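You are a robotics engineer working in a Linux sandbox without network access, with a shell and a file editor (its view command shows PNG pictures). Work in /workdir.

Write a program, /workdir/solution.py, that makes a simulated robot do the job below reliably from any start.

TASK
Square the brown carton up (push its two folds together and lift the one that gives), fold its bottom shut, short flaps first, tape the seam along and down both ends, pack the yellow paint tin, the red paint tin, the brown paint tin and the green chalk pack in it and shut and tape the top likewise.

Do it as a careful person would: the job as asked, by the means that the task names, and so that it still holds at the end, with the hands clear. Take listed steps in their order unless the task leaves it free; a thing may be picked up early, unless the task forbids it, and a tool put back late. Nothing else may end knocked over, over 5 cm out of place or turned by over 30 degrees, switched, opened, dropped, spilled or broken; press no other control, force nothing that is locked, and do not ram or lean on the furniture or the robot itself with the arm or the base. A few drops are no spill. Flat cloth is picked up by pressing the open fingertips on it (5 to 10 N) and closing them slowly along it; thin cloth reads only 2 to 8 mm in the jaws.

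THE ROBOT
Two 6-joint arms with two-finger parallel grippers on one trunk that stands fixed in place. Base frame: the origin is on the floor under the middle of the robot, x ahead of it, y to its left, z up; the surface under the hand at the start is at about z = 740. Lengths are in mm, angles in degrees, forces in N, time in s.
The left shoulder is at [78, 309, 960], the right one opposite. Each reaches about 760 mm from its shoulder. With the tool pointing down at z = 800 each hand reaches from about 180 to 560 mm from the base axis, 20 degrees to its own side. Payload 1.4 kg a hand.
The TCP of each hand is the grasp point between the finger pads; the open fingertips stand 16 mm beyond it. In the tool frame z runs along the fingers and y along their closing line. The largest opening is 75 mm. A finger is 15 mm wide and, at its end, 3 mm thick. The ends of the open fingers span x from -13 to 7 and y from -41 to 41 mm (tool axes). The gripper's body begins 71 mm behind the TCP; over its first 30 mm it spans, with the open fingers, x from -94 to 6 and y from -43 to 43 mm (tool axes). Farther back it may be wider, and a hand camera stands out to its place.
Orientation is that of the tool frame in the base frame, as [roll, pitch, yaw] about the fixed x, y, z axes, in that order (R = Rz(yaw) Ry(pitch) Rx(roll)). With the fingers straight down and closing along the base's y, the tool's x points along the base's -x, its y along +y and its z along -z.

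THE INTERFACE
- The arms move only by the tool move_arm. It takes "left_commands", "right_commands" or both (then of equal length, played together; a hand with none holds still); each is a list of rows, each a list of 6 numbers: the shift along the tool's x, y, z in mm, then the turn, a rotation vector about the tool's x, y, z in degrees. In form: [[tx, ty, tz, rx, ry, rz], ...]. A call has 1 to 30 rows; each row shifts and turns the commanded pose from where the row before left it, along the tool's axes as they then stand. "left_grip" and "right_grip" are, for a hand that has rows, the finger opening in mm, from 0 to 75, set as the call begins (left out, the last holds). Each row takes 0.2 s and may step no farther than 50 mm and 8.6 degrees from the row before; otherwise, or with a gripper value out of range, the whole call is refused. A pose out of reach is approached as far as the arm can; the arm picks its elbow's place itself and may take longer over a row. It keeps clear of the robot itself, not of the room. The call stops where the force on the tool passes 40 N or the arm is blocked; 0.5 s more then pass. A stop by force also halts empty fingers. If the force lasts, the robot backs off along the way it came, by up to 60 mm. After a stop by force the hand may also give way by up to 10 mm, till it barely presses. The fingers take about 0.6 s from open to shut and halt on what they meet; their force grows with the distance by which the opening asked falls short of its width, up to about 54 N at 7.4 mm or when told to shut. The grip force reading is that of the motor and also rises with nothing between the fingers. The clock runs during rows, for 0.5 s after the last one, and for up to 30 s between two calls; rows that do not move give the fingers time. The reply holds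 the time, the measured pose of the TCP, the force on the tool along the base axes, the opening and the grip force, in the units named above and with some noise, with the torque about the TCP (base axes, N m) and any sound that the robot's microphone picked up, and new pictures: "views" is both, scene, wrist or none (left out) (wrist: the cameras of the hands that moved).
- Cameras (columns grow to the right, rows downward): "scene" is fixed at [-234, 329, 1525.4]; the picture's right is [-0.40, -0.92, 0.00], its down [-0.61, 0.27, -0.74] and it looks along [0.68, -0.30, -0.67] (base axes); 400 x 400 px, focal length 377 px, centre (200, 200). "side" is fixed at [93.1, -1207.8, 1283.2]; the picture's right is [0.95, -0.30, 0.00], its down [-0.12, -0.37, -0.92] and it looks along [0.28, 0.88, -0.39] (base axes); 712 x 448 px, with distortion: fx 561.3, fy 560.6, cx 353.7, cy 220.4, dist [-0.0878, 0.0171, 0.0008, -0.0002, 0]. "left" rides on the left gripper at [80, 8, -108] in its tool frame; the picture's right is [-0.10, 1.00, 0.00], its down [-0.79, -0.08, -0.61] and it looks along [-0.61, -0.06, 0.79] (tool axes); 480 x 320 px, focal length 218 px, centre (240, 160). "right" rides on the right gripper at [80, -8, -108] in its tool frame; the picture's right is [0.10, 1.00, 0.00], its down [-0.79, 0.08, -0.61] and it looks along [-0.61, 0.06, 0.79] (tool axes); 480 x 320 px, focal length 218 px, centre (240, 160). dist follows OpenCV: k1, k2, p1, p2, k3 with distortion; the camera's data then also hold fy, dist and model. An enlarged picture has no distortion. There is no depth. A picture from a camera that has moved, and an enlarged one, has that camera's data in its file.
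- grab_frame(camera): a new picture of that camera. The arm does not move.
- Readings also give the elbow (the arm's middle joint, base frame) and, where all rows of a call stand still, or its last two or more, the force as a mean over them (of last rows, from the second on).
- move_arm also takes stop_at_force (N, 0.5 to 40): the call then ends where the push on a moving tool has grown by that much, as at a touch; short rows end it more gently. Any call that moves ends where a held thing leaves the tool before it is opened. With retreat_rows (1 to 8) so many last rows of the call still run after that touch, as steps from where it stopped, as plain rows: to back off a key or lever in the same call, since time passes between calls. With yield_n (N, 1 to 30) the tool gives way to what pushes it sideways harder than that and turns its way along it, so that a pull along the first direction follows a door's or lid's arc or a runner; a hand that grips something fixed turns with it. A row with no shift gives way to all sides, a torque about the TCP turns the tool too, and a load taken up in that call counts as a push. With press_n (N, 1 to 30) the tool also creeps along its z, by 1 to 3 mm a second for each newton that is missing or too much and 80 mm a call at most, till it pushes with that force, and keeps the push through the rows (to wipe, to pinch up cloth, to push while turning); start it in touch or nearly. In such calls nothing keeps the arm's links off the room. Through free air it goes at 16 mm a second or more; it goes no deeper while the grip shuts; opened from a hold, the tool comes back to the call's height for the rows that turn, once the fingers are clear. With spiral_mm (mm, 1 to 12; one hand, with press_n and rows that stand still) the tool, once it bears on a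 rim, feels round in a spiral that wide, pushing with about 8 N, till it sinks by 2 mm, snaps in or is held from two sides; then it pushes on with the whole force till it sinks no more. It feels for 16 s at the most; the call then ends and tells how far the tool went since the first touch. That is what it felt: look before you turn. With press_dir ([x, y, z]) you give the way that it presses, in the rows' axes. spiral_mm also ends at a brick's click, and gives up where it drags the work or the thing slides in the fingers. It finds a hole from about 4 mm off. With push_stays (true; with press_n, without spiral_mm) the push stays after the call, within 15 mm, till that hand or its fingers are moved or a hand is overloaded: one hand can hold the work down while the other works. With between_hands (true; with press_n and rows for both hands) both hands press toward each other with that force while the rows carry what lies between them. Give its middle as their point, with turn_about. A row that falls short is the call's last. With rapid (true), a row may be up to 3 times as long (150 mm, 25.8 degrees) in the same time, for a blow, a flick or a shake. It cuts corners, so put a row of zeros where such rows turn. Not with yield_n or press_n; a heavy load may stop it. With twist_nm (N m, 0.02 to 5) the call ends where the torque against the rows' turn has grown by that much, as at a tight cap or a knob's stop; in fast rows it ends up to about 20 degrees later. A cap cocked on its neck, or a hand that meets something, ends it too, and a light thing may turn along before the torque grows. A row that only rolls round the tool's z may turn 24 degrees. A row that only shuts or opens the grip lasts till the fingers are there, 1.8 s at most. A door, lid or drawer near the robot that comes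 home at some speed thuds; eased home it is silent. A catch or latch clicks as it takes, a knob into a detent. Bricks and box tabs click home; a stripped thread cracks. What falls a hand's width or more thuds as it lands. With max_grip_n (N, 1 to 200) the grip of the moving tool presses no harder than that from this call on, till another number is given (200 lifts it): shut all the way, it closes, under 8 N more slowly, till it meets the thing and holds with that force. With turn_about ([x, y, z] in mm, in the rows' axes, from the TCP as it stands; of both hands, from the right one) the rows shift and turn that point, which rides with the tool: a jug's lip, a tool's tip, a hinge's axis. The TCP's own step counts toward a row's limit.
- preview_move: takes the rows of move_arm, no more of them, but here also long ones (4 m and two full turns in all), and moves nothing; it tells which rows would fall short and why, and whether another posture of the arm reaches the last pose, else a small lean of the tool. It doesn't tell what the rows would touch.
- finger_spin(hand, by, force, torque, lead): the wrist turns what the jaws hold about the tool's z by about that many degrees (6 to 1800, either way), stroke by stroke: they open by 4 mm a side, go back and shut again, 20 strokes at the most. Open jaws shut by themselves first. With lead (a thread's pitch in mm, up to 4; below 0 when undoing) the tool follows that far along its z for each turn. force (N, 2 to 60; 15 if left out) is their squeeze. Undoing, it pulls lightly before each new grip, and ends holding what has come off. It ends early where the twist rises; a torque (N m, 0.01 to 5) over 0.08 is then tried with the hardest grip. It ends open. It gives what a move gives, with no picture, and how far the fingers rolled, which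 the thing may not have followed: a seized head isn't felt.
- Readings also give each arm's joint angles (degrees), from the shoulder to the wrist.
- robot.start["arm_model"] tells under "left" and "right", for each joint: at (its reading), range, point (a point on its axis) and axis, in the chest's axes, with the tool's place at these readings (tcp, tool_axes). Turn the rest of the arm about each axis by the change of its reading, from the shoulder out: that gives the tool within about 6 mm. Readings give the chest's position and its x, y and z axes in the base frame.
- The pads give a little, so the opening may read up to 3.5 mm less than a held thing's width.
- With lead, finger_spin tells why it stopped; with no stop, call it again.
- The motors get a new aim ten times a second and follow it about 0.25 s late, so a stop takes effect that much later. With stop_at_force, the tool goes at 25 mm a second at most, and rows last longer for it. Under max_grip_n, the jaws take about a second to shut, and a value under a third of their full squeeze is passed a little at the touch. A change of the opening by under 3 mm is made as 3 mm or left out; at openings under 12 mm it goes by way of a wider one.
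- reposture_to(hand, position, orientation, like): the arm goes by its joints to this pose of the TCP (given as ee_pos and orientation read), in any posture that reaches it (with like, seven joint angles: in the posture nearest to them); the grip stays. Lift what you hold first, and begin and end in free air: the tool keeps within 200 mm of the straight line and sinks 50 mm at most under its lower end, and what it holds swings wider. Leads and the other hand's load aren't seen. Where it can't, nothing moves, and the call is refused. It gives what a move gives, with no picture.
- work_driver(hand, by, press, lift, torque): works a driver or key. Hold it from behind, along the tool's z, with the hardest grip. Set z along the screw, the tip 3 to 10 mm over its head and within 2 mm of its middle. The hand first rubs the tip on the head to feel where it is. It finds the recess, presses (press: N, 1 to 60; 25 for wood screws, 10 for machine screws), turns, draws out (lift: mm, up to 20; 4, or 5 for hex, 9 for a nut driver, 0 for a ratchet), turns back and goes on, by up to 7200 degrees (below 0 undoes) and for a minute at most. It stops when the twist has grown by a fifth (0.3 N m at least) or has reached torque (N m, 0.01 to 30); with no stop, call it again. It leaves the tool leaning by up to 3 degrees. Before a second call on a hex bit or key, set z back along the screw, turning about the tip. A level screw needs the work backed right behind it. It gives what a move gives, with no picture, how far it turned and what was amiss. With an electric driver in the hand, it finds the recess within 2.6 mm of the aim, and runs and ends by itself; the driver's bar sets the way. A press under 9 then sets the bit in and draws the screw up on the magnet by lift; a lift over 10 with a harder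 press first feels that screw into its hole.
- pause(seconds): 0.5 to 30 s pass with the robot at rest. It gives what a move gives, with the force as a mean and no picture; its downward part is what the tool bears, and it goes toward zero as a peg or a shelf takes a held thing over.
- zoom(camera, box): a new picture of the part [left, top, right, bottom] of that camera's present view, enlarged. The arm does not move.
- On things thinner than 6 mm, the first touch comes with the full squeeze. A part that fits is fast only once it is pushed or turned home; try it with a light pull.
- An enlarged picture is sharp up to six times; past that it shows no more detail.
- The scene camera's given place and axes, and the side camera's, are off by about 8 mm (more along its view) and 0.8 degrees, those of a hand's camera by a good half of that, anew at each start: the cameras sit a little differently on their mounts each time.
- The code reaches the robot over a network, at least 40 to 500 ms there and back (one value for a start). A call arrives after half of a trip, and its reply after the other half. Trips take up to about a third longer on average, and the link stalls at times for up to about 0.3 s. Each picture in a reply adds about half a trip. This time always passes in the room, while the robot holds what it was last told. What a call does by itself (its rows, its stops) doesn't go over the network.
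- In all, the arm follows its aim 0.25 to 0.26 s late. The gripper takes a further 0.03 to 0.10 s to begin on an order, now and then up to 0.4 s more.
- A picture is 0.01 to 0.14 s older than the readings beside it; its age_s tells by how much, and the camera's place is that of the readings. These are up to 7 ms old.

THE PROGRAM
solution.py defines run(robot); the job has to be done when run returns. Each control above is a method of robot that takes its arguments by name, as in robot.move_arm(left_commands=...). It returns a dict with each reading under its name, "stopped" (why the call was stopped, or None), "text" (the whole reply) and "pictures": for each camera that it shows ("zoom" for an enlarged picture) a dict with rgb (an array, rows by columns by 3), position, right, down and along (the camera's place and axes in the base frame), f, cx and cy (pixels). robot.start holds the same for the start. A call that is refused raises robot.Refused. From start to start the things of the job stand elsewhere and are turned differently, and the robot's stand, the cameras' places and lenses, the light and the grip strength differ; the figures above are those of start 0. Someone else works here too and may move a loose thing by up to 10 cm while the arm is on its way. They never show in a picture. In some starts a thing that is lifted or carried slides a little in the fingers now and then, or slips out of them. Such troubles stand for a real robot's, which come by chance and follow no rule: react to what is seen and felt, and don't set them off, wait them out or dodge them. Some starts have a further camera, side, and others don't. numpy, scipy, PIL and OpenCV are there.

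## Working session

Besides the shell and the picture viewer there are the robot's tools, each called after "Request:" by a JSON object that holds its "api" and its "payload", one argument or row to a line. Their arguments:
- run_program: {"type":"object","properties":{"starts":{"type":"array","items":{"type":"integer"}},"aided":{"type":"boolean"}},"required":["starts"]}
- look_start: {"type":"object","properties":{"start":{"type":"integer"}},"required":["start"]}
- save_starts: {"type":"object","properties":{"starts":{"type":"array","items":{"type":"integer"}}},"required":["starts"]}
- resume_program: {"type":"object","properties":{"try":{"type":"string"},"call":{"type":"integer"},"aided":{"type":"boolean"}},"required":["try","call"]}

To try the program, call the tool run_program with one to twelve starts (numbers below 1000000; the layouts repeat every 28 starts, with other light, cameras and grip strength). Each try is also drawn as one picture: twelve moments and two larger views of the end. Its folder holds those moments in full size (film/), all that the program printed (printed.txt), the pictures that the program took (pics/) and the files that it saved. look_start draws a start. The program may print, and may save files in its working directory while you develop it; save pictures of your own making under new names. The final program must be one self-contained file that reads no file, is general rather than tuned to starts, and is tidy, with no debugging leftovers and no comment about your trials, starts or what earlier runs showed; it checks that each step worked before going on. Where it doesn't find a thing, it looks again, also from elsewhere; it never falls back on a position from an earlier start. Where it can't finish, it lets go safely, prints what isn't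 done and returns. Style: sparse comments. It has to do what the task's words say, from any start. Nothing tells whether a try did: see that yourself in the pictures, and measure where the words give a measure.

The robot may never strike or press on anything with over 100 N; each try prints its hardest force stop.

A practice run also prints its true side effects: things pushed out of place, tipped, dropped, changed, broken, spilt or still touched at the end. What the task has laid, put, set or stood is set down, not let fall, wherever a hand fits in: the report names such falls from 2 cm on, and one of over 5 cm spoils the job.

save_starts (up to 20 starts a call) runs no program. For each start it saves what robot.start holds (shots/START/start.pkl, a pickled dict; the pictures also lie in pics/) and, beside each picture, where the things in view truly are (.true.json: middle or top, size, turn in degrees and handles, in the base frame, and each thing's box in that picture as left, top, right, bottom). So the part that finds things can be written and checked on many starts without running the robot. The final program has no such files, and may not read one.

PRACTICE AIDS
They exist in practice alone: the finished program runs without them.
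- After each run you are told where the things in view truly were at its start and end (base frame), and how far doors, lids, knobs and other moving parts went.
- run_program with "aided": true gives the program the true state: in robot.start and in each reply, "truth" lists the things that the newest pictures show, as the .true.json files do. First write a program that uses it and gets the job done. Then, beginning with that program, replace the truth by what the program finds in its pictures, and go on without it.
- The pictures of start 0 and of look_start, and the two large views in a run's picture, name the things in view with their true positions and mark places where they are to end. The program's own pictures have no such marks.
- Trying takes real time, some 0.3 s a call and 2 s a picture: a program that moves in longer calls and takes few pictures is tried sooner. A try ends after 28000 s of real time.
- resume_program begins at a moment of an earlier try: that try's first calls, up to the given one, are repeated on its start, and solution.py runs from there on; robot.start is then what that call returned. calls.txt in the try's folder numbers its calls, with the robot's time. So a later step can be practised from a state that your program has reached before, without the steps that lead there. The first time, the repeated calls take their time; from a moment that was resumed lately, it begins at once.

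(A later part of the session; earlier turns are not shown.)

```bash
cd /workdir; cat src/20_sight.py
```

```text
# ---------------------------------------------------------------- sight

SHEET = Pose((0, -96.5, 0), Rx(63))


def ramp(x, low, high):
    return np.clip((x - low) / (high - low), 0, 1)


def sample(image, pixels):
    flat = (pixels.reshape(-1, pixels.shape[-2], 2) - 0.5).astype(np.float32)
    values = cv2.remap(image, flat, None, cv2.INTER_LINEAR)
    return values.reshape(pixels.shape[:-1] + image.shape[2:])


class View:
    """A hand camera's picture, with a map for each colour, judged against the pale table."""

    def __init__(self, picture, arm):
        self.arm, self.q = arm, arm.q
        self.f, self.centre = picture['f'], V(picture['cx'], picture['cy'])
        self.rgb = cv2.GaussianBlur(picture['rgb'].astype(np.float32), (0, 0), 0.7)
        tone = np.log(self.rgb + 4)
        tone -= np.median(tone[tone[..., 2] >= np.percentile(tone[..., 2], 88)], axis=0)
        a, b, light = tone[..., 0] - tone[..., 1], tone[..., 1] - tone[..., 2], tone.mean(2)
        hue, depth = atan(b, a), np.hypot(a, b)

        def colour(low, high, pale, deep):
            off = np.abs(wrap(hue - (low + high) / 2)) - (high - low) / 2
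            return ramp(off, 10, 0) * ramp(depth, pale, deep)

        self.maps = {
            'card': colour(44, 70, 0.08, 0.28),
            'tape': colour(48, 68, 0.42, 0.55),
            'yellow': colour(72, 90, 0.3, 0.7) * ramp(light, -1.3, -1.0),
            'red': colour(-8, 15, 0.15, 0.4),
            'brown': colour(24, 40, 0.08, 0.25) * ramp(light, -0.2, -0.45),
            'green': colour(112, 150, 0.12, 0.35),
            'pale': ramp(depth, 0.2, 0.12) * ramp(light, -0.6, -0.4),
            'ink': ramp(light, -0.2, -0.45)}
        robot = np.uint8((light < -0.9) & (b < 0.08) & (a < 0.08))
        self.light, self.shown = light, np.float32(1 - cv2.dilate(cv2.erode(robot, np.ones((5, 5))), np.ones((11, 11))))

    def camera(self):
        return self.arm.true(self.q) @ self.arm.mount

    def project(self, points):
        p = self.camera().inverse()(points)
        return self.centre + self.f * p[..., :2] / np.maximum(p[..., 2:], 1)

    def outline(self, parts):
        """Points along the silhouette of convex parts: the two corners that each lies between, its share and normal."""
        pixels = self.project(np.vstack(parts))
        starts = np.cumsum([0] + [len(part) for part in parts])
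        hulls = [i + cv2.convexHull(np.float32(pixels[i:j]), returnPoints=False)[:, 0] for i, j in zip(starts, starts[1:])]
        rows = []
        for hull in hulls:
            for i, j in zip(hull, np.roll(hull, -1)):
                n = int(min(np.linalg.norm(pixels[j] - pixels[i]), 600) / 5 + 0.7)
                rows += [(i, j, (k + 0.5) / n) for k in range(n)]
        i, j, t = np.reshape(rows, (-1, 3)).T
        i, j, t = np.int32(i), np.int32(j), t[:, None]
        corners = np.vstack(parts)
        points = self.project(corners[i] * (1 - t) + corners[j] * t)
        normals = unit(pixels[j] - pixels[i]) @ [[0, -1], [1, 0]]
        keep = ((points > 2) & (points < 2 * self.centre - 2)).all(1)
        for hull in hulls:
            edges = pixels[np.roll(hull, -1)] - pixels[hull]
            for out in (1, 3):
                spokes = (points + out * normals)[:, None] - pixels[hull]
                keep &= (spokes[..., 0] * edges[:, 1] - spokes[..., 1] * edges[:, 0]).max(1) > 0
        return i[keep], j[keep], t[keep], points[keep], normals[keep]

    def edges(self, parts, colour, reach):
        """The outline's points that have an edge of this colour within reach, with where it lies, and their share."""
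        i, j, t, points, normals = self.outline(parts)
        if not len(i):
            return i, j, t, points, normals, 0
        steps = np.arange(-reach - 4, reach + 4.1, 0.5)
        lines = points[:, None] + steps[:, None] * normals[:, None]
        like, shown = sample(self.maps[colour], lines), sample(self.shown, lines)
        window = lambda values, start: np.stack([values[:, start + k:len(steps) - 16 + start + k] for k in range(6)])
        clear = np.minimum(window(shown, 1).min(0), window(shown, 10).min(0)) > 0.9
        score = (window(like, 1).mean(0) - window(like, 10).mean(0)) * clear
        best = (score * (1 - 0.4 * (steps[8:-8] / reach) ** 2)).argmax(1)
        good = score[np.arange(len(i)), best] > 0.35
        near = points + steps[8 + best, None] * normals
        fine = np.arange(-3, 3.1, 0.25)
        rgb = sample(self.rgb, near[:, None] + fine[:, None] * normals[:, None])
        slope = np.einsum('nkc,nc->nk', rgb[:, 4:] - rgb[:, :-4], rgb[:, -1] - rgb[:, 0])
        weight = np.maximum(slope - 0.6 * slope.max(1, keepdims=True), 1e-6)
        found = near + (weight @ fine[2:-2] / weight.sum(1))[:, None] * normals
        return i[good], j[good], t[good], found[good], normals[good], clear[:, len(steps) // 2 - 8].sum()


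def fit(views, shape, colour, x, spread, reaches=(25, 16, 10, 6, 4, 2.5)):
    """Fits the silhouette of shape(x) to the views. Returns x and the share of the outline that is seen there."""
    x, spread = np.array(x, float), np.array(spread, float)
    prior = x.copy()
    for reach in reaches:
        parts = shape(x)
        matches = [view.edges(parts, colour, reach) for view in views]

        def misses(x):
            corners = np.vstack(shape(x))
            return np.concatenate([((view.project(corners[i] * (1 - t) + corners[j] * t) - found) * normals).sum(1)
                                   for view, (i, j, t, found, normals, _) in zip(views, matches)])

        miss = misses(x)
        slopes = np.stack([(misses(x + step) - miss) * 100 for step in np.diag(spread / 100)], 1)
        change = np.zeros(len(x))
        for _ in range(8):
            weighted = slopes.T / (1 + ((miss + slopes @ change) / (0.3 * reach)) ** 2) / max(4, reach)
            firmness = weighted @ slopes + np.eye(len(x))
            change = -np.linalg.solve(firmness, weighted @ miss + (x - prior) / spread)
        x = x + change * spread
    miss = misses(x)
    fit.miss = miss  #DEV
    return x, (np.abs(miss) < 2).sum() / max(sum(m[-1] for m in matches), 15)


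def colour_at(views, colour, points):
    """The mean of a colour over the views that show these points, and how many do."""
    total, count = 0, 0
    for view in views:
        pixels = view.project(points)
        shown = sample(view.shown, pixels)
        total, count = total + shown * sample(view.maps[colour], pixels), count + shown
    return total / np.maximum(count, 0.5), count


def hunt(views, colour, inside, outside, spots, yaws=(0,)):
    """The spot and yaw at which a pattern's inside points best show a colour and its outside points don't."""
    best = (-np.inf, None)
    for yaw in yaws:
        like = colour_at(views, colour, np.float32(spots[:, None] + np.vstack([inside, outside]) @ Rz(yaw).T))[0]
        scores = like[:, :len(inside)].mean(1) - like[:, len(inside):].mean(1)
        if scores.max() > best[0]:
            best = scores.max(), np.r_[spots[scores.argmax(), :2], yaw]
    return best


def grid(xs, ys, step):
    return slab(np.arange(xs[0], xs[1] + 1, step), np.arange(ys[0], ys[1] + 1, step), [TABLE])


def around(spot, radius, step):
    return grid(spot[0] + V(-radius, radius), spot[1] + V(-radius, radius), step)


def slab(xs, ys, zs):
    return V(*[(x, y, z) for x in xs for y in ys for z in zs])


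def drum(radius, zs, step=15):
    return V(*[(radius * cos(a), radius * sin(a), z) for a in range(0, 360, step) for z in zs])


@dataclass(frozen=True)
class Carton:
    """Where the carton rests and how it is folded.

    Its frame lies in the middle of the walls, x along the long ones and z toward the upper end. Roll is the turn
    from standing so, shear the angle between the walls. The flaps go round from the long one at -y; 0 is straight.
    """
    x: float
    y: float
    yaw: float
    roll: float = -90
    shear: float = 2.2
    upper: tuple = (0, 0, 0, 0)
    lower: tuple = (0, 0, 0, 0)

    def at(self, spot, **changes):
        return replace(self, x=spot[0], y=spot[1], yaw=spot[2], **changes)

    @property
    def spot(self):
        return V(self.x, self.y, self.yaw)

    @property
    def frame(self):
        R = Rz(self.yaw) @ Rx(-self.roll)
        return Pose((self.x, self.y, TABLE - (boards(self.shear, self.upper, self.lower) @ R[2]).min()), R)

    @property
    def rim(self):
        return self.frame @ Pose((0, 0, 50.5))

    @property
    def parts(self):
        return list(self.frame(boards(self.shear, self.upper, self.lower)))

    @property
    def block(self):
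        corners = boards(self.shear, self.upper, self.lower).reshape(-1, 3)
        low, high = corners.min(0), corners.max(0)
        return Block(self.frame @ Pose((low + high) / 2), *(high - low) / 2)


@lru_cache(200)
def boards(shear, upper, lower):
    lean = V(70 * cos(shear), 70 * sin(shear), 0)
    corners = V([-100, 0, 0], [100, 0, 0], [100, 0, 0], [-100, 0, 0]) + np.outer((-1, -1, 1, 1), lean)
    found = []
    for k, start in enumerate(corners):
        along = corners[(k + 1) % 4] - start
        width, wall = np.linalg.norm(along), Pose(start, Rz(atan(along[1], along[0])))
        found.append(wall(slab((-1.5, width + 1.5), (-3.5, 0), (-50.5, 50.5))))
        for end, angle in ((1, upper[k]), (-1, lower[k])):
            flap = wall @ Pose((0, 0, end * (50.5 - 3.5 * (k % 2))), Rx(-end * angle))
            found.append(flap(slab((3, width - 3), (-3.5, 0), (0, end * 71))))
    return np.array(found)


def find_carton(views, guess):
    """The carton near where it is thought to be, and the share of its outline that the views bear out."""
    def carton(x):
        return guess.at(x, shear=x[3], upper=tuple(x[4:8]), lower=tuple(x[8:]))

    flat = guess.shear < 5
    spread = [30, 30, 10, 0.01 if flat else 3] + [0.01 if flat or abs(a - 90) < 0.1 else 8 for a in guess.upper]
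    spread += [0.01 if flat or abs(a - 90) < 0.1 else 3 for a in guess.lower]
    x = np.r_[guess.spot, guess.shear, guess.upper, guess.lower]
    first = fit(views, lambda x: carton(x).parts, 'card', x, spread)
    if first[1] < 0.8:
        home = guess.at((0, 0, 0))
        walls = np.vstack(home.parts[::3]) - TABLE * UP
        inside = (walls - walls.mean(0)) * 0.9 + walls.mean(0)
        half = np.abs(np.vstack(home.parts)[:, :2]).max(0) + 15
        outside = np.vstack([slab((-half[0], half[0]), half[1] * V(-0.7, 0, 0.7), [0]),
                             slab(half[0] * V(-0.7, 0, 0.7), (-half[1], half[1]), [0])])
        x[:3] = hunt(views, 'card', inside, outside, around(guess.spot, 150, 10), guess.yaw + np.arange(-45, 46, 7.5))[1]
        first = max(first, fit(views, lambda x: carton(x).parts, 'card', x, spread), key=lambda found: found[1])
    return carton(first[0]), first[1]


def tape_shown(views, rim):
    """How much of the seam and of each end below it shows tape; None for a part that no view faces."""
    parts = [(UP, slab(range(-90, 91, 10), (-8, 8), [3.5]))]
    parts += [(V(end, 0, 0), slab([103.5 * end], (-8, 8), (-8, -16, -24, -32))) for end in (1, -1)]
    for normal, points in parts:
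        facing = [view for view in views if unit(rim.inverse()(view.camera().p) - points.mean(0)) @ normal > 0.25]
        like, count = colour_at(facing, 'tape', rim(points))
        yield (like[count > 0.5] > 0.3).mean() if np.mean(count > 0.5) > 0.5 else None


def camera_place(views):
    """Where a hand's camera sits in the tool frame, from where it sees the tips of the open fingers."""
    view = views[0]
    light = cv2.resize(np.percentile([v.light for v in views], 75, axis=0), None, fx=4, fy=4)
    across, sums = 0, 0
    for tip in V([4.8, -39.5, 13.3], [4.8, 39.5, 13.3]):
        x, y = np.int32(4 * view.project(view.arm.true(view.q)(tip)))
        rows, columns = np.nonzero(light[y - 130:y + 130, x - 160:x + 160] < -0.6)
        if len(rows) < 50 or rows.min() == 0:
            return None
        top = rows < rows.min() + 14
        pixel = V(columns[top].mean() + x - 159.5, rows[top].mean() + y - 129.5) / 4
        ray = unit(view.arm.mount.R @ V(*(pixel - view.centre), view.f))
        square = np.eye(3) - np.outer(ray, ray)
        across, sums = across + square, sums + square @ tip
    return np.linalg.solve(across, sums)


def calibrate(views, spot):
    """Fits both arms' joint offsets, bases and camera mounts to pictures of the flat carton."""
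    arms = list(dict.fromkeys(view.arm for view in views))
    mounts, spread = [], [30, 30, 6, 1]
    for arm in arms:
        seat = camera_place([view for view in views if view.arm is arm])
        mounts.append(Pose(arm.mount.p if seat is None else seat, arm.mount.R))
        spread += [1.2] * 3 + [3] * 3 + [10, 4, 8] + [5 if seat is None else 0.7] * 3 + [0.5] * 3

    def shape(x):
        for arm, mount, own in zip(arms, mounts, x[4:].reshape(len(arms), -1)):
            arm.offset, arm.base, arm.mount = own[:6], own[6:9], mount @ Pose(own[9:12], turn(own[12:]))
        return [part + x[3] * unit((part - V(*x[:2], 0)) * (1, 1, 0)) for part in Carton(*x[:3]).parts]

    x, seen = fit(views, shape, 'card', np.r_[spot, np.zeros(len(spread) - 3)], spread, (50, 40, 30, 20, 12, 7, 4, 2.5))
    shape(x)
    return x[:3], seen


def find_flat(views):
    """The flat carton's x, y and yaw, roughly."""
    inside = slab((-150, -75, 0, 75, 150), (-100, -35, 35, 100), [8])
    outside = np.vstack([slab((-195, 195), (-100, -35, 35, 100), [8]), slab((-150, -75, 0, 75, 150), (-145, 145), [8])])
    _, x = hunt(views, 'card', inside, outside, grid((220, 720), (-480, 200), 20), range(-140, 40, 10))
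    score, x = hunt(views, 'card', inside, outside, around(x, 30, 10), x[2] + np.arange(-9, 10, 3))
    return x if score > 0.4 else None


def turned_round(views, flat):
    """Whether the slots in the flat carton's upper layer show that it lies the other way round."""
    def slot(u):
        lines = level(*flat)(slab(u + np.arange(-6, 7), np.r_[-115:-55:10, 65:125:10], [10])).reshape(13, -1, 3)
        light = np.sum([sample(view.light * view.shown, view.project(lines)).mean(1) for view in views], axis=0)
        return light.min() - np.median(light)

    return slot(30) < slot(-30)


def find_thing(views, name, spots, yaw=None):
    """A thing's x, y, yaw and the height at which it seems to stand, or None."""
    colour, yaws = name, range(-180, 180, 10) if yaw is None else yaw + V(0, -10, 10)
    if name == 'gun':
        colour, parts = 'red', [drum(37, (54, 55)), slab((-190, -64), (-34.5, -14), (15, 43))]
        inside = np.vstack([drum(22, [55], 90), slab((-175, -145, -115, -85), [-23], [35])])
        outside = np.vstack([drum(55, [55], 90), slab((-165, -105), (-60, 14), [35])])
    elif name == 'green':
        yaws, parts = yaws[::2] if yaw is None else yaws, [slab((-37.5, 37.5), (-22.5, 22.5), (0, 26))]
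        inside, outside = slab((-30, 0, 30), (-15, 15), [22]), np.vstack([slab((-25, 25), (-38, 38), [22]), drum(55, [22], 180)])
    else:
        yaws, parts = [0], [drum(24, (3.5, 38))]
        inside, outside = np.vstack([drum(16, [37], 60), [0, 0, 37]]), drum(40, [37], 45)
    score, x = hunt(views, colour, inside, outside, spots, yaws)
    find_thing.score, find_thing.seen = score, 0  #DEV
    if score < 0.35:
        return None
    spread, reaches = (8, 8, 10 if len(yaws) > 1 else 0.001, 3), (14, 9, 6, 4, 3, 3)[2 * (yaw is None):]
    x, seen = fit(views, lambda x: [level(*x)(part) for part in parts], colour, [*x, TABLE], spread, reaches)
    find_thing.seen = seen  #DEV
    return x if seen > 0.35 else None


def find_leaflet(views):
    """The leaning leaflet's x, y and yaw, by its two rows of drawings."""
    inside = SHEET(slab(np.add.outer((-146, -49, 49, 146), (-22, 22)).ravel(), (65, 200), [0]))
    outside = SHEET(np.vstack([slab((-146, -49, 49, 146), (15, 122), [0]), slab((-205, 205), (65, 200), [0])]))
    _, x = hunt(views, 'ink', inside, outside, grid((550, 950), (-500, 200), 16), range(-130, -49, 8))
    score, x = hunt(views, 'ink', inside, outside, around(x, 20, 5), x[2] + np.arange(-8, 9, 2))
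    find_leaflet.score = score  #DEV
    return x if score > 0.4 else None


def find_table(views, spot):
    """The outline of the table top on which this spot lies."""
    points = grid((100, 800), (-800, 800), 5).reshape(141, -1, 3)
    (pale, count), card = colour_at(views, 'pale', points), colour_at(views, 'card', points)[0]
    flat = np.hypot(*(points - spot)[..., :2].T).T < 100
    top = cv2.morphologyEx(np.uint8((pale > 0.6) | flat), cv2.MORPH_OPEN, np.ones((5, 5)))
    labels = cv2.connectedComponents(cv2.dilate(top, np.ones((3, 3))) | np.uint8((card > 0.6) & (points[..., 1] < spot[1] + 250)))[1]
    mine = (labels == np.median(labels[flat])) & (pale > 0.6) & (top > 0)
    return cv2.convexHull(np.float32(points[mine][:, :2]))
```

```bash
cd /workdir; for s in 2 ; do echo == $s; cat runs/100_start$s/log.txt | cut -c1-220; done
```

```text
== 2
0 == 0 make room t0 real 0 cpu 0
40 calibrate [ 342.  -144.1  -87.9] 0.96 true [ 353.9 -144. ] -88.28 [ 0.8 -0.3 -0.1  2.4  2.5  1.9] [ 0.6 -1.  -0.4  2.6  0.4 -1.4]
40 survey leaflet[ 805. -217.  -86.] gun[ 520.9 -419.5   25.2  741.4] yellow[579.3  60.    0.  737.2] red[441.8 217.1   0.  740. ] brown[349.4 132.3   0.  738.2] green[ 458.8  107.2 -173.1  738.4] gun [-1.1  4.1] yellow 
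42 close gun [ 520.9 -419.5   25.2  741.4] [ 522.8 -424.8   23.4  739.8] 0.90 0.92 true [ 522.  -423.6  769. ] 22.00 0
44 close gun [ 522.8 -424.8   23.4  739.8] [ 525.  -422.5   23.3  739.8] 0.88 0.95 true [ 522.  -423.6  769. ] 22.00 0
53 inhand -0.91
63 close gun [ 374.3 -551.8   50. ] [ 370.7 -550.9   50.   742.2] 0.88 0.90 true [ 370.8 -550.2  769. ] 49.00 0
66 close brown [349.4 132.3   0.  738.2] [349.9 133.8   0.  740.2] 1.00 0.91 true [347.4 131.9 759. ] -132.00 0
68 close brown [349.9 133.8   0.  740.2] [350.2 135.8   0.  740.1] 1.00 0.87 true [347.4 131.9 759. ] -132.00 0
84 close brown [400.  400.   30.1] [400.3 401.9   0.  739.7] 0.99 0.93 true [396.8 399.2 759. ] -102.00 0
86 close red [441.8 217.1   0.  740. ] [442.  217.3   0.  739. ] 1.00 0.88 true [439.9 216.5 759. ] 146.00 0
88 close red [442.  217.3   0.  739. ] [442.5 217.7  -0.  738.4] 1.00 0.89 true [439.9 216.5 759. ] 146.00 0
108 close red [300.  400.  -17.7] [298.6 400.3   0.  740.2] 1.00 0.89 true [293.8 396.6 759. ] 129.00 0
110 close green [ 458.8  107.2 -173.1  738.4] [ 460.   107.3 -173.6  737.2] 1.00 0.96 true [456.6 106.6 753. ] -173.00 0
112 close green [ 460.   107.3 -173.6  737.2] [ 461.3  109.2 -173.3  736.6] 1.00 0.95 true [456.6 106.6 753. ] -173.00 0
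130 close green [ 480.  340. -150.] [ 478.4  337.8 -150.9  737. ] 1.00 1.00 true [474.2 336.7 753. ] -151.00 0
132 close yellow [579.3  60.    0.  737.2] [578.3  61.2   0.  738.6] 0.87 0.97 true [578.9  60.4 759. ] 168.00 0
134 close yellow [578.3  61.2   0.  738.6] [578.4  63.    0.  738.7] 0.83 0.97 true [578.9  60.4 759. ] 168.00 0
153 close yellow [380.  300.   24.8] [384.  300.3  -0.  740.1] 1.00 0.66 true [380.4 298.1 759. ] -167.00 0
154 station squaring_room [ 440 -120  -90] 10.00 -0.25
154 slide ([ 342.  -144.1  -87.9] [ 398.  -130.3  -89.1] [ 440. -120.  -90.]) [19.  5.  0.  0.] 10.00
174 look [438 -123 -92.8 r-90 s2 U0,0,0,-0 L0,0,0,0] 0.98 | true [ 438.  -124.5  746. ] s2
174 station squaring_room [ 440 -120  -90] 10.00 10
227 calibrate [ 439.2 -124.8  -92.8] 0.96 true [ 449.5 -125.1] -92.86 [ 0.3  0.2 -0.1  2.1  2.4  1.3] [ 0.  -1.   0.7  1.5  0.3 -2. ]
227 survey leaflet[ 806. -217.  -86.] gun[ 303.5 -614.4   65.5  739.8] yellow[383.2 300.    0.  741. ] red[297.7 399.   -0.  740.8] brown[399.1 401.2   0.  740.4] green[472.2 317.5 118.8 741.4] leaflet [5.2 1.3] gun [-66
227 == 1 square the carton up t402 real 216 cpu 16
227 station squaring_room [ 440 -120  -90] 10.00 10
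235 STOP stopped in row 7 (left hand): the force on the tool passed its limit at 40 N (the readings are from after the stop); the commanded pose is now the measured one
235 TROUBLE the arm was stopped (stopped in row 7 (left hand): the force on the tool passed its limit at 40 N (the readings are from after the stop); the commanded pose is now the measured one) square push_folds move sen
249 look [438 -124 -92.7 r-90 s2 U0,0,-0,-0 L0,0,0,0] 1.02 | true [ 439.7 -124.7  746. ] s2
249 station squaring_room [ 440 -120  -90] 10.00 10
265 hinge [83.8  1.6] 323.54
278 look [447 -50 -89.5 r-90 s82 U-0,5,-1,-1 L0,0,0,0] 0.99 | true [446.6 -50.2 813. ] y-89.9 t0 s82
278 == 2 stand it on its top t503 real 263 cpu 17
278 station standing_room [390   0 -90] 10.00 -78.72
281 pinch left 2.60
292 look [393 5 -89.9 r0 s73 U2,1,-3,-0 L-0,-0,0,0] 0.88 | true [391.    4.8 861. ] y-89.9 t90 s73 kb=-4
292 == 3 fold the bottom's short flaps t540 real 282 cpu 18
292 station short_flaps_room [405   0 -90] 10.00 10
295 pinch left 2.40
314 short right [  8.   14.9  21.7  31.3  42.6  59.5  81.  107.6 127.9 133.3 139.4 146.6 167.8] 9.93
325 look [399 20 -90.2 r0 s87 U-0,74,-3,-1 L-1,-0,1,0] 0.86 | true [396.5  19.3 861. ] y-89.9 t90 s87 kb=-4 rb=75
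325 station short_flaps_room [405   0 -90] 10.00 10
328 pinch right 2.60
341 short left [  7.4  14.5  21.6  31.7  45.6  67.   87.1 108.2 132.5 155.9] 2.19
352 look [397 21 -89.9 r0 s87 U-0,75,-4,74 L-0,0,-0,0] 0.90 | true [395.5  20.3 861. ] y-89.9 t90 s87 kb=-5 lb=73 rb=75
352 == 4 fold the bottom's long flaps t654 real 356 cpu 19
352 station long_flaps_room [ 480 -120  -85] 10.00 -22.76
352 drag [397.3  20.6 -89.9] [ 480. -120.  -85.] (0 103.50) ((55 210) (55 165)) [16.  16.6]
367 look [480 -121 -83.4 r0 s87 U-1,75,-4,75 L-0,0,-0,0] 0.98 | true [ 478.2 -121.6  861. ] y-83.9 t90 s87 kb=-5 lb=73 rb=75
367 station long_flaps_room [ 480 -120  -85] 10.00 10
376 TRAVEL AGAIN left [ 0.6 -0.1 -0.5  4.4  1.1 -2.8]
379 pinch left 2.40
393 look [480 -119 -83.5 r0 s87 U-1,78,41,76 L0,-0,-0,0] 0.93 | true [ 477.2 -119.6  861. ] y-83.9 t90 s88 kb=39 lb=83 rb=88
393 station long_flaps_room [ 480 -120  -85] 10.00 10
404 pinch left 2.60
418 look [480 -120 -83.7 r0 s88 U42,78,42,76 L1,0,-0,0] 0.94 | true [ 479.2 -120.1  861. ] y-83.9 t90 s88 kb=39 fb=40 lb=88 rb=88
418 == 5 tape the bottom t806 real 435 cpu 21
420 close gun [ 303.5 -614.4   65.5  739.8] None 0.25 0 true [ 370.4 -550.   769. ] 49.00 0
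425 close gun [ 367.9 -548.3   50.9  741.4] [ 370.4 -549.3   49.6  740.6] 1.00 0.89 true [ 370.4 -550.   769. ] 49.00 0
427 close gun [ 370.4 -549.3   49.6  740.6] [ 370.9 -549.7   49.7  741.7] 0.94 0.83 true [ 370.4 -550.   769. ] 49.00 0
436 inhand -0.91
448 close gun [ 374.3 -551.8   50. ] [ 371.8 -556.3   49.6  742.5] 0.88 0.89 true [ 373.4 -555.   769. ] 49.00 0
449 station taping_room [460 -60 -28] 10.00 -445.14
449 drag [ 480.4 -119.8  -83.7] [440.4 -30.  -48. ] (0 103.50) ((55 210) (45 135)) [16.7 13. ]
467 look [441 -33 -46.1 r0 s87 U41,78,42,77 L-0,0,-1,-1] 0.94 | true [437.1 -33.7 861. ] y-45.9 t90 s88 kb=39 fb=40 lb=88 rb=88
467 station taping_room [460 -60 -28] 10.00 -45.99
467 drag [440.7 -33.3 -46.1] [460. -60. -28.] (-90 73.50) ((45 135) (55 210)) [15.6 20. ]
484 look [460 -62 -28.2 r0 s88 U40,78,41,82 L0,0,-1,-1] 0.94 | true [458.6 -61.7 861. ] y-27.9 t90 s88 kb=39 fb=40 lb=88 rb=88
484 station taping_room [460 -60 -28] 10.00 10
486 close gun [ 371.8 -556.3   49.6  742.5] [ 373.1 -555.    49.5  742.2] 0.62 0.94 true [ 373.4 -555.   769. ] 49.00 0
488 close gun [ 373.1 -555.    49.5  742.2] [ 364.5 -566.5   49.2  742.1] 0.62 0.44 true [ 373.4 -555.   769. ] 49.00 0
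497 inhand 0.97
506 inhand before
523 roll [-171.8    0.     7. ] [-1.2 -7.4 -0.6  0. ] [0. 0. 0.] 
524 roll [-161.8    0.     7. ] [-0.1 -0.9  1.3  0.8] [-7.4  0.3 -0. ] 
525 roll [-151.8    0.     7. ] [-2.1 -0.   1.   0.8] [-8.4 -0.4 -0. ] rip
526 roll [-141.8    0.     7. ] [-2.3 -0.   0.6  0.6] [-8.4 -0.9 -0. ] rip
527 roll [-133.8    0.     7. ] [-1.5 -0.1  0.7  0.4] [-8.4 -1.2 -0. ] 
528 roll [-130.     0.     1.5] [-4.7  1.4 -1.8  0.3] [-8.5 -1.5 -0. ] 
529 roll [-120.     0.     1.5] [ 0.3  1.2 -0.6 -0.1] [-8.5 -0.6 -0. ] 
530 roll [-110.     0.     1.5] [ 6.7  2.  -1.7 -0. ] [-8.5 -0.3 -0. ] 
531 roll [-100.     0.     1.5] [16.3  1.8 -0.9  0.5] [-8.5  0.5 -0. ] 
532 roll [-88.    0.    1.5] [25.7  1.2 -0.7  1.8] [-8.5  0.9 -0. ] 
533 roll [-88.    0.    1.5] [25.  -0.8 -0.5  3.9] [-8.5  1.3 -0. ] rip
534 roll [-88.    0.    1.5] [25.  -0.7 -0.5  4. ] [-8.5  1.6 -0. ] 
535 roll [-88.    0.    1.5] [24.8 -0.7 -0.5  4. ] [-8.5  1.8 -0. ] 
536 roll [-88.    0.    1.5] [24.8 -0.9 -0.1  4. ] [-8.5  2.1 -0. ] 
537 roll [-88.    0.    1.5] [24.7 -0.9 -0.1  4. ] [-8.5  2.1 -0. ] 
538 roll [-88.    0.    1.5] [24.6 -0.8 -0.   4. ] [-8.5  2.2 -0. ] 
538 TROUBLE the roller does not get round the edge tape run_tape round_edge
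552 close gun [ 364.5 -566.5   49.2  742.1] [ 374.9 -555.2   50.   742.5] 0.62 0.93 true [ 374.8 -554.7  769. ] 50.00 0
559 look [392 -23 -27.5 r0 s90 U52,80,49,84 L0,1,-0,0] 0.92 | true [390.  -23.2 861. ] y-27.9 t90 s90 kb=52 fb=53 lb=87 rb=87
559 station taping_room [460 -60 -28] 10.00 10
559 drag [391.6 -23.  -27.5] [460. -60. -28.] (-90 73.50) ((55 150) (55 225)) [22.6 21.5]
576 look [461 -62 -25.4 r0 s90 U54,81,51,86 L0,1,2,0] 0.89 | true [459.6 -61.7 861. ] y-24.9 t90 s90 kb=52 fb=52 lb=87 rb=87
576 station taping_room [460 -60 -28] 10.00 10
578 close gun [ 374.9 -555.2   50.   742.5] [ 362.9 -571.1   49.5  740.7] 0.64 0.42 true [ 374.8 -554.7  769. ] 50.00 0
580 close gun [ 362.9 -571.1   49.5  740.7] [ 366.  -567.2   49.5  742.4] 0.50 0.60 true [ 374.8 -554.7  769. ] 50.00 0
589 inhand 0.97
598 inhand before
612 roll [-171.8    0.     7. ] [-3.2 -8.7  0.6  0. ] [0. 0. 0.] 
613 roll [-161.8    0.     7. ] [-5.1 -1.   2.1  0.8] [-8.7 -0.3 -0. ] rip
614 roll [-151.8    0.     7. ] [-4.8  0.3  2.6  0.4] [-9.7 -1.4 -0. ] 
615 roll [-141.8    0.     7. ] [-1.5 -0.   0.8  0. ] [-9.4 -2.6 -0. ] rip
616 roll [-133.8    0.     7. ] [-0.2 -0.1  0.6 -0.1] [-9.4 -3.1 -0. ] 
617 roll [-130.     0.     1.5] [-6.4  1.5 -3.8 -0.1] [-9.5 -3.4 -0. ] 
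618 roll [-120.     0.     1.5] [ 1.   0.7 -3.7 -0.6] [-9.5 -1.5 -0. ] 
619 roll [-110.     0.     1.5] [ 5.7  3.7 -2.  -0.6] [-9.5  0.4 -0. ] 
620 roll [-100.     0.     1.5] [17.2  2.4 -0.6 -0.1] [-9.5  1.4 -0. ] 
621 roll [-88.    0.    1.5] [27.1  1.6 -0.9  1.3] [-9.5  1.7 -0. ] 
622 roll [-88.    0.    1.5] [26.2 -0.6 -0.3  3.4] [-9.5  2.2 -0. ] rip
623 roll [-88.    0.    1.5] [25.6 -0.4 -0.1  4. ] [-9.5  2.3 -0. ] 
624 roll [-88.    0.    1.5] [25.8 -0.5 -0.   4. ] [-9.5  2.4 -0. ] 
625 roll [-88.    0.    1.5] [25.7 -0.4  0.1  4. ] [-9.5  2.4 -0. ] 
626 roll [-88.    0.    1.5] [25.6 -0.4  0.1  4. ] [-9.5  2.4 -0. ] 
627 roll [-88.    0.    1.5] [25.5 -0.4  0.2  4. ] [-9.5  2.3 -0. ] 
627 TROUBLE the roller does not get round the edge tape run_tape round_edge
644 close gun [ 366.  -567.2   49.5  742.4] [ 375.1 -557.2   50.3  742.5] 0.62 0.93 true [ 375.8 -557.7  769. ] 50.00 0
646 TRAVEL AGAIN left [ 0.1 -1.6  4.  -2.7 -0.4 -0.8]
652 look [465 -60 -24.7 r0 s88 U44,81,52,85 L0,1,1,0] 0.37 | true [386.  -26.2 861. ] y-23.9 t90 s90 kb=52 fb=53 lb=87 rb=87
658 look [387 -25 -23.9 r0 s90 U54,83,54,90 L-0,0,1,-1] 0.92 | true [386.  -26.2 861. ] y-23.9 t90 s90 kb=52 fb=53 lb=87 rb=87
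658 station taping_room [460 -60 -28] 10.00 10
658 drag [387.2 -25.3 -23.9] [460. -60. -28.] (-90 73.50) ((55 150) (55 225)) [23.3 21.6]
675 look [463 -61 -26.7 r0 s90 U53,83,54,90 L-0,-0,-3,-2] 0.87 | true [460.1 -62.2 861. ] y-26.9 t90 s90 kb=52 fb=52 lb=87 rb=87
675 station taping_room [460 -60 -28] 10.00 10
677 close gun [ 375.1 -557.2   50.3  742.5] [ 364.1 -574.    49.5  741. ] 0.62 0.44 true [ 375.8 -557.7  769. ] 50.00 0
682 close gun [ 374.5 -555.1   51.4  742.6] [ 375.  -557.6   50.4  742.4] 0.74 0.93 true [ 375.8 -557.7  769. ] 50.00 0
684 close gun [ 375.  -557.6   50.4  742.4] [ 368.1 -568.5   49.9  741.8] 0.62 0.46 true [ 375.8 -557.7  769. ] 50.00 0
693 inhand 0.97
702 inhand before
719 roll [-171.8    0.     7. ] [ 1.3 -8.4  0.3  0. ] [0. 0. 0.] 
720 roll [-161.8    0.     7. ] [-0.3 -0.8  3.   0.8] [-8.4 -0.1 -0. ] 
721 roll [-151.8    0.     7. ] [-1.1  0.3  2.1  0.8] [-9.2 -1.6 -0. ] rip
722 roll [-141.8    0.     7. ] [-2.2  0.1  1.2  0.7] [-8.9 -2.7 -0. ] rip
723 roll [-133.8    0.     7. ] [-3.4  0.1  0.1  0.5] [-8.8 -3.3 -0. ] 
724 roll [-130.     0.     1.5] [-4.7  1.6 -3.4  0.2] [-8.7 -3.3 -0. ] 
725 roll [-120.     0.     1.5] [ 1.3  0.1 -2.3 -0.1] [-8.7 -1.6 -0. ] 
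726 roll [-110.     0.     1.5] [ 6.2  2.  -0.8 -0. ] [-8.7 -0.5 -0. ] 
727 roll [-100.     0.     1.5] [17.5  0.9  0.   0.5] [-8.7 -0.1 -0. ] 
728 roll [-88.    0.    1.5] [25.   1.7  0.6  1.9] [-8.7 -0.1 -0. ] rip
729 roll [-88.    0.    1.5] [24.3 -0.2  0.9  3.9] [-8.7 -0.4 -0. ] 
730 roll [-88.    0.    1.5] [24.4 -0.7  0.9  4. ] [-8.7 -0.8 -0. ] 
731 roll [-88.    0.    1.5] [24.3 -0.4  0.7  4. ] [-8.7 -1.3 -0. ] 
732 roll [-88.    0.    1.5] [24.3 -0.5  0.6  4. ] [-8.7 -1.6 -0. ] 
733 roll [-88.    0.    1.5] [24.2 -0.4  0.6  4. ] [-8.7 -1.9 -0. ] 
734 roll [-88.    0.    1.5] [24.3 -0.4  0.4  4. ] [-8.7 -2.2 -0. ] 
734 TROUBLE the roller does not get round the edge tape run_tape round_edge
750 close gun [ 368.1 -568.5   49.9  741.8] [ 377.2 -557.9   50.6  742.7] 0.62 0.93 true [ 376.8 -557.7  769. ] 50.00 0
757 look [438 -46 -25.9 r0 s89 U44,87,55,90 L0,-0,-1,-2] 0.45 | true [393.  -25.2 861. ] y-25.9 t90 s90 kb=52 fb=53 lb=87 rb=87
763 look [395 -25 -25.8 r0 s90 U53,87,53,91 L0,0,-1,-1] 0.94 | true [393.  -25.2 861. ] y-25.9 t90 s90 kb=52 fb=53 lb=87 rb=87
763 station taping_room [460 -60 -28] 10.00 10
763 drag [394.8 -24.8 -25.8] [460. -60. -28.] (-90 73.50) ((55 150) (55 225)) [21.5 21.6]
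779 look [463 -60 -27.4 r0 s90 U53,87,54,91 L-0,0,-1,-2] 0.89 | true [460.6 -61.2 861. ] y-27.9 t90 s90 kb=52 fb=52 lb=87 rb=87
779 station taping_room [460 -60 -28] 10.00 10
781 close gun [ 377.2 -557.9   50.6  742.7] [ 366.1 -574.4   50.   740.8] 0.63 0.44 true [ 376.8 -557.7  769. ] 50.00 0
783 close gun [ 366.1 -574.4   50.   740.8] [ 365.6 -574.    50.2  742.5] 0.50 0.56 true [ 376.8 -557.7  769. ] 50.00 0
792 inhand 0.97
801 inhand before
818 roll [-171.8    0.     7. ] [-1.2 -7.9  0.7  0. ] [0. 0. 0.] 
819 roll [-161.8    0.     7. ] [ 0.4 -1.1  1.   0.8] [-7.9 -0.4 -0. ] 
820 roll [-151.8    0.     7. ] [-1.3 -0.2  1.6  0.8] [-9.1 -0.8 -0. ] rip
821 roll [-141.8    0.     7. ] [-1.1  0.3  1.1  0.7] [-9.3 -1.6 -0. ] 
822 roll [-133.8    0.     7. ] [-1.3  0.   0.2  0.6] [-9.  -2.2 -0. ] rip
823 roll [-130.     0.     1.5] [-6.7  2.2 -1.2  0.5] [-9.  -2.3 -0. ] 
824 roll [-120.     0.     1.5] [-1.6  2.3 -0.6 -0. ] [-9.  -1.7 -0. ] 
825 roll [-110.     0.     1.5] [ 5.2  3.3 -0.4 -0.1] [-9.  -1.4 -0. ] 
826 roll [-100.     0.     1.5] [16.3  1.8 -1.1  0.3] [-9.  -1.2 -0. ] 
827 roll [-88.    0.    1.5] [25.   1.6 -0.8  1.6] [-9.  -0.7 -0. ] 
828 roll [-88.    0.    1.5] [25.  -0.7  0.4  3.6] [-9.  -0.3 -0. ] rip
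829 roll [-88.    0.    1.5] [24.9 -0.8  0.1  4. ] [-9.  -0.5 -0. ] 
830 roll [-88.    0.    1.5] [24.6 -0.8  0.1  4. ] [-9.  -0.5 -0. ] 
831 roll [-88.    0.    1.5] [24.6 -0.8  0.1  4. ] [-9.  -0.6 -0. ] 
832 roll [-88.    0.    1.5] [24.8 -0.8  0.1  4. ] [-9.  -0.7 -0. ] 
833 roll [-88.    0.    1.5] [24.7 -0.7  0.2  4. ] [-9.  -0.7 -0. ] 
833 TROUBLE the roller does not get round the edge tape run_tape round_edge
850 close gun [ 365.6 -574.    50.2  742.5] [ 378.9 -557.6   50.7  742.3] 0.62 0.92 true [ 378.8 -557.7  769. ] 50.00 0
853 FAILED (, line 1751, in do , line 1640, in tape , line 1667, in run_tape , line 1448, in round_edge) Trouble('the roller does not get round the edge')
```

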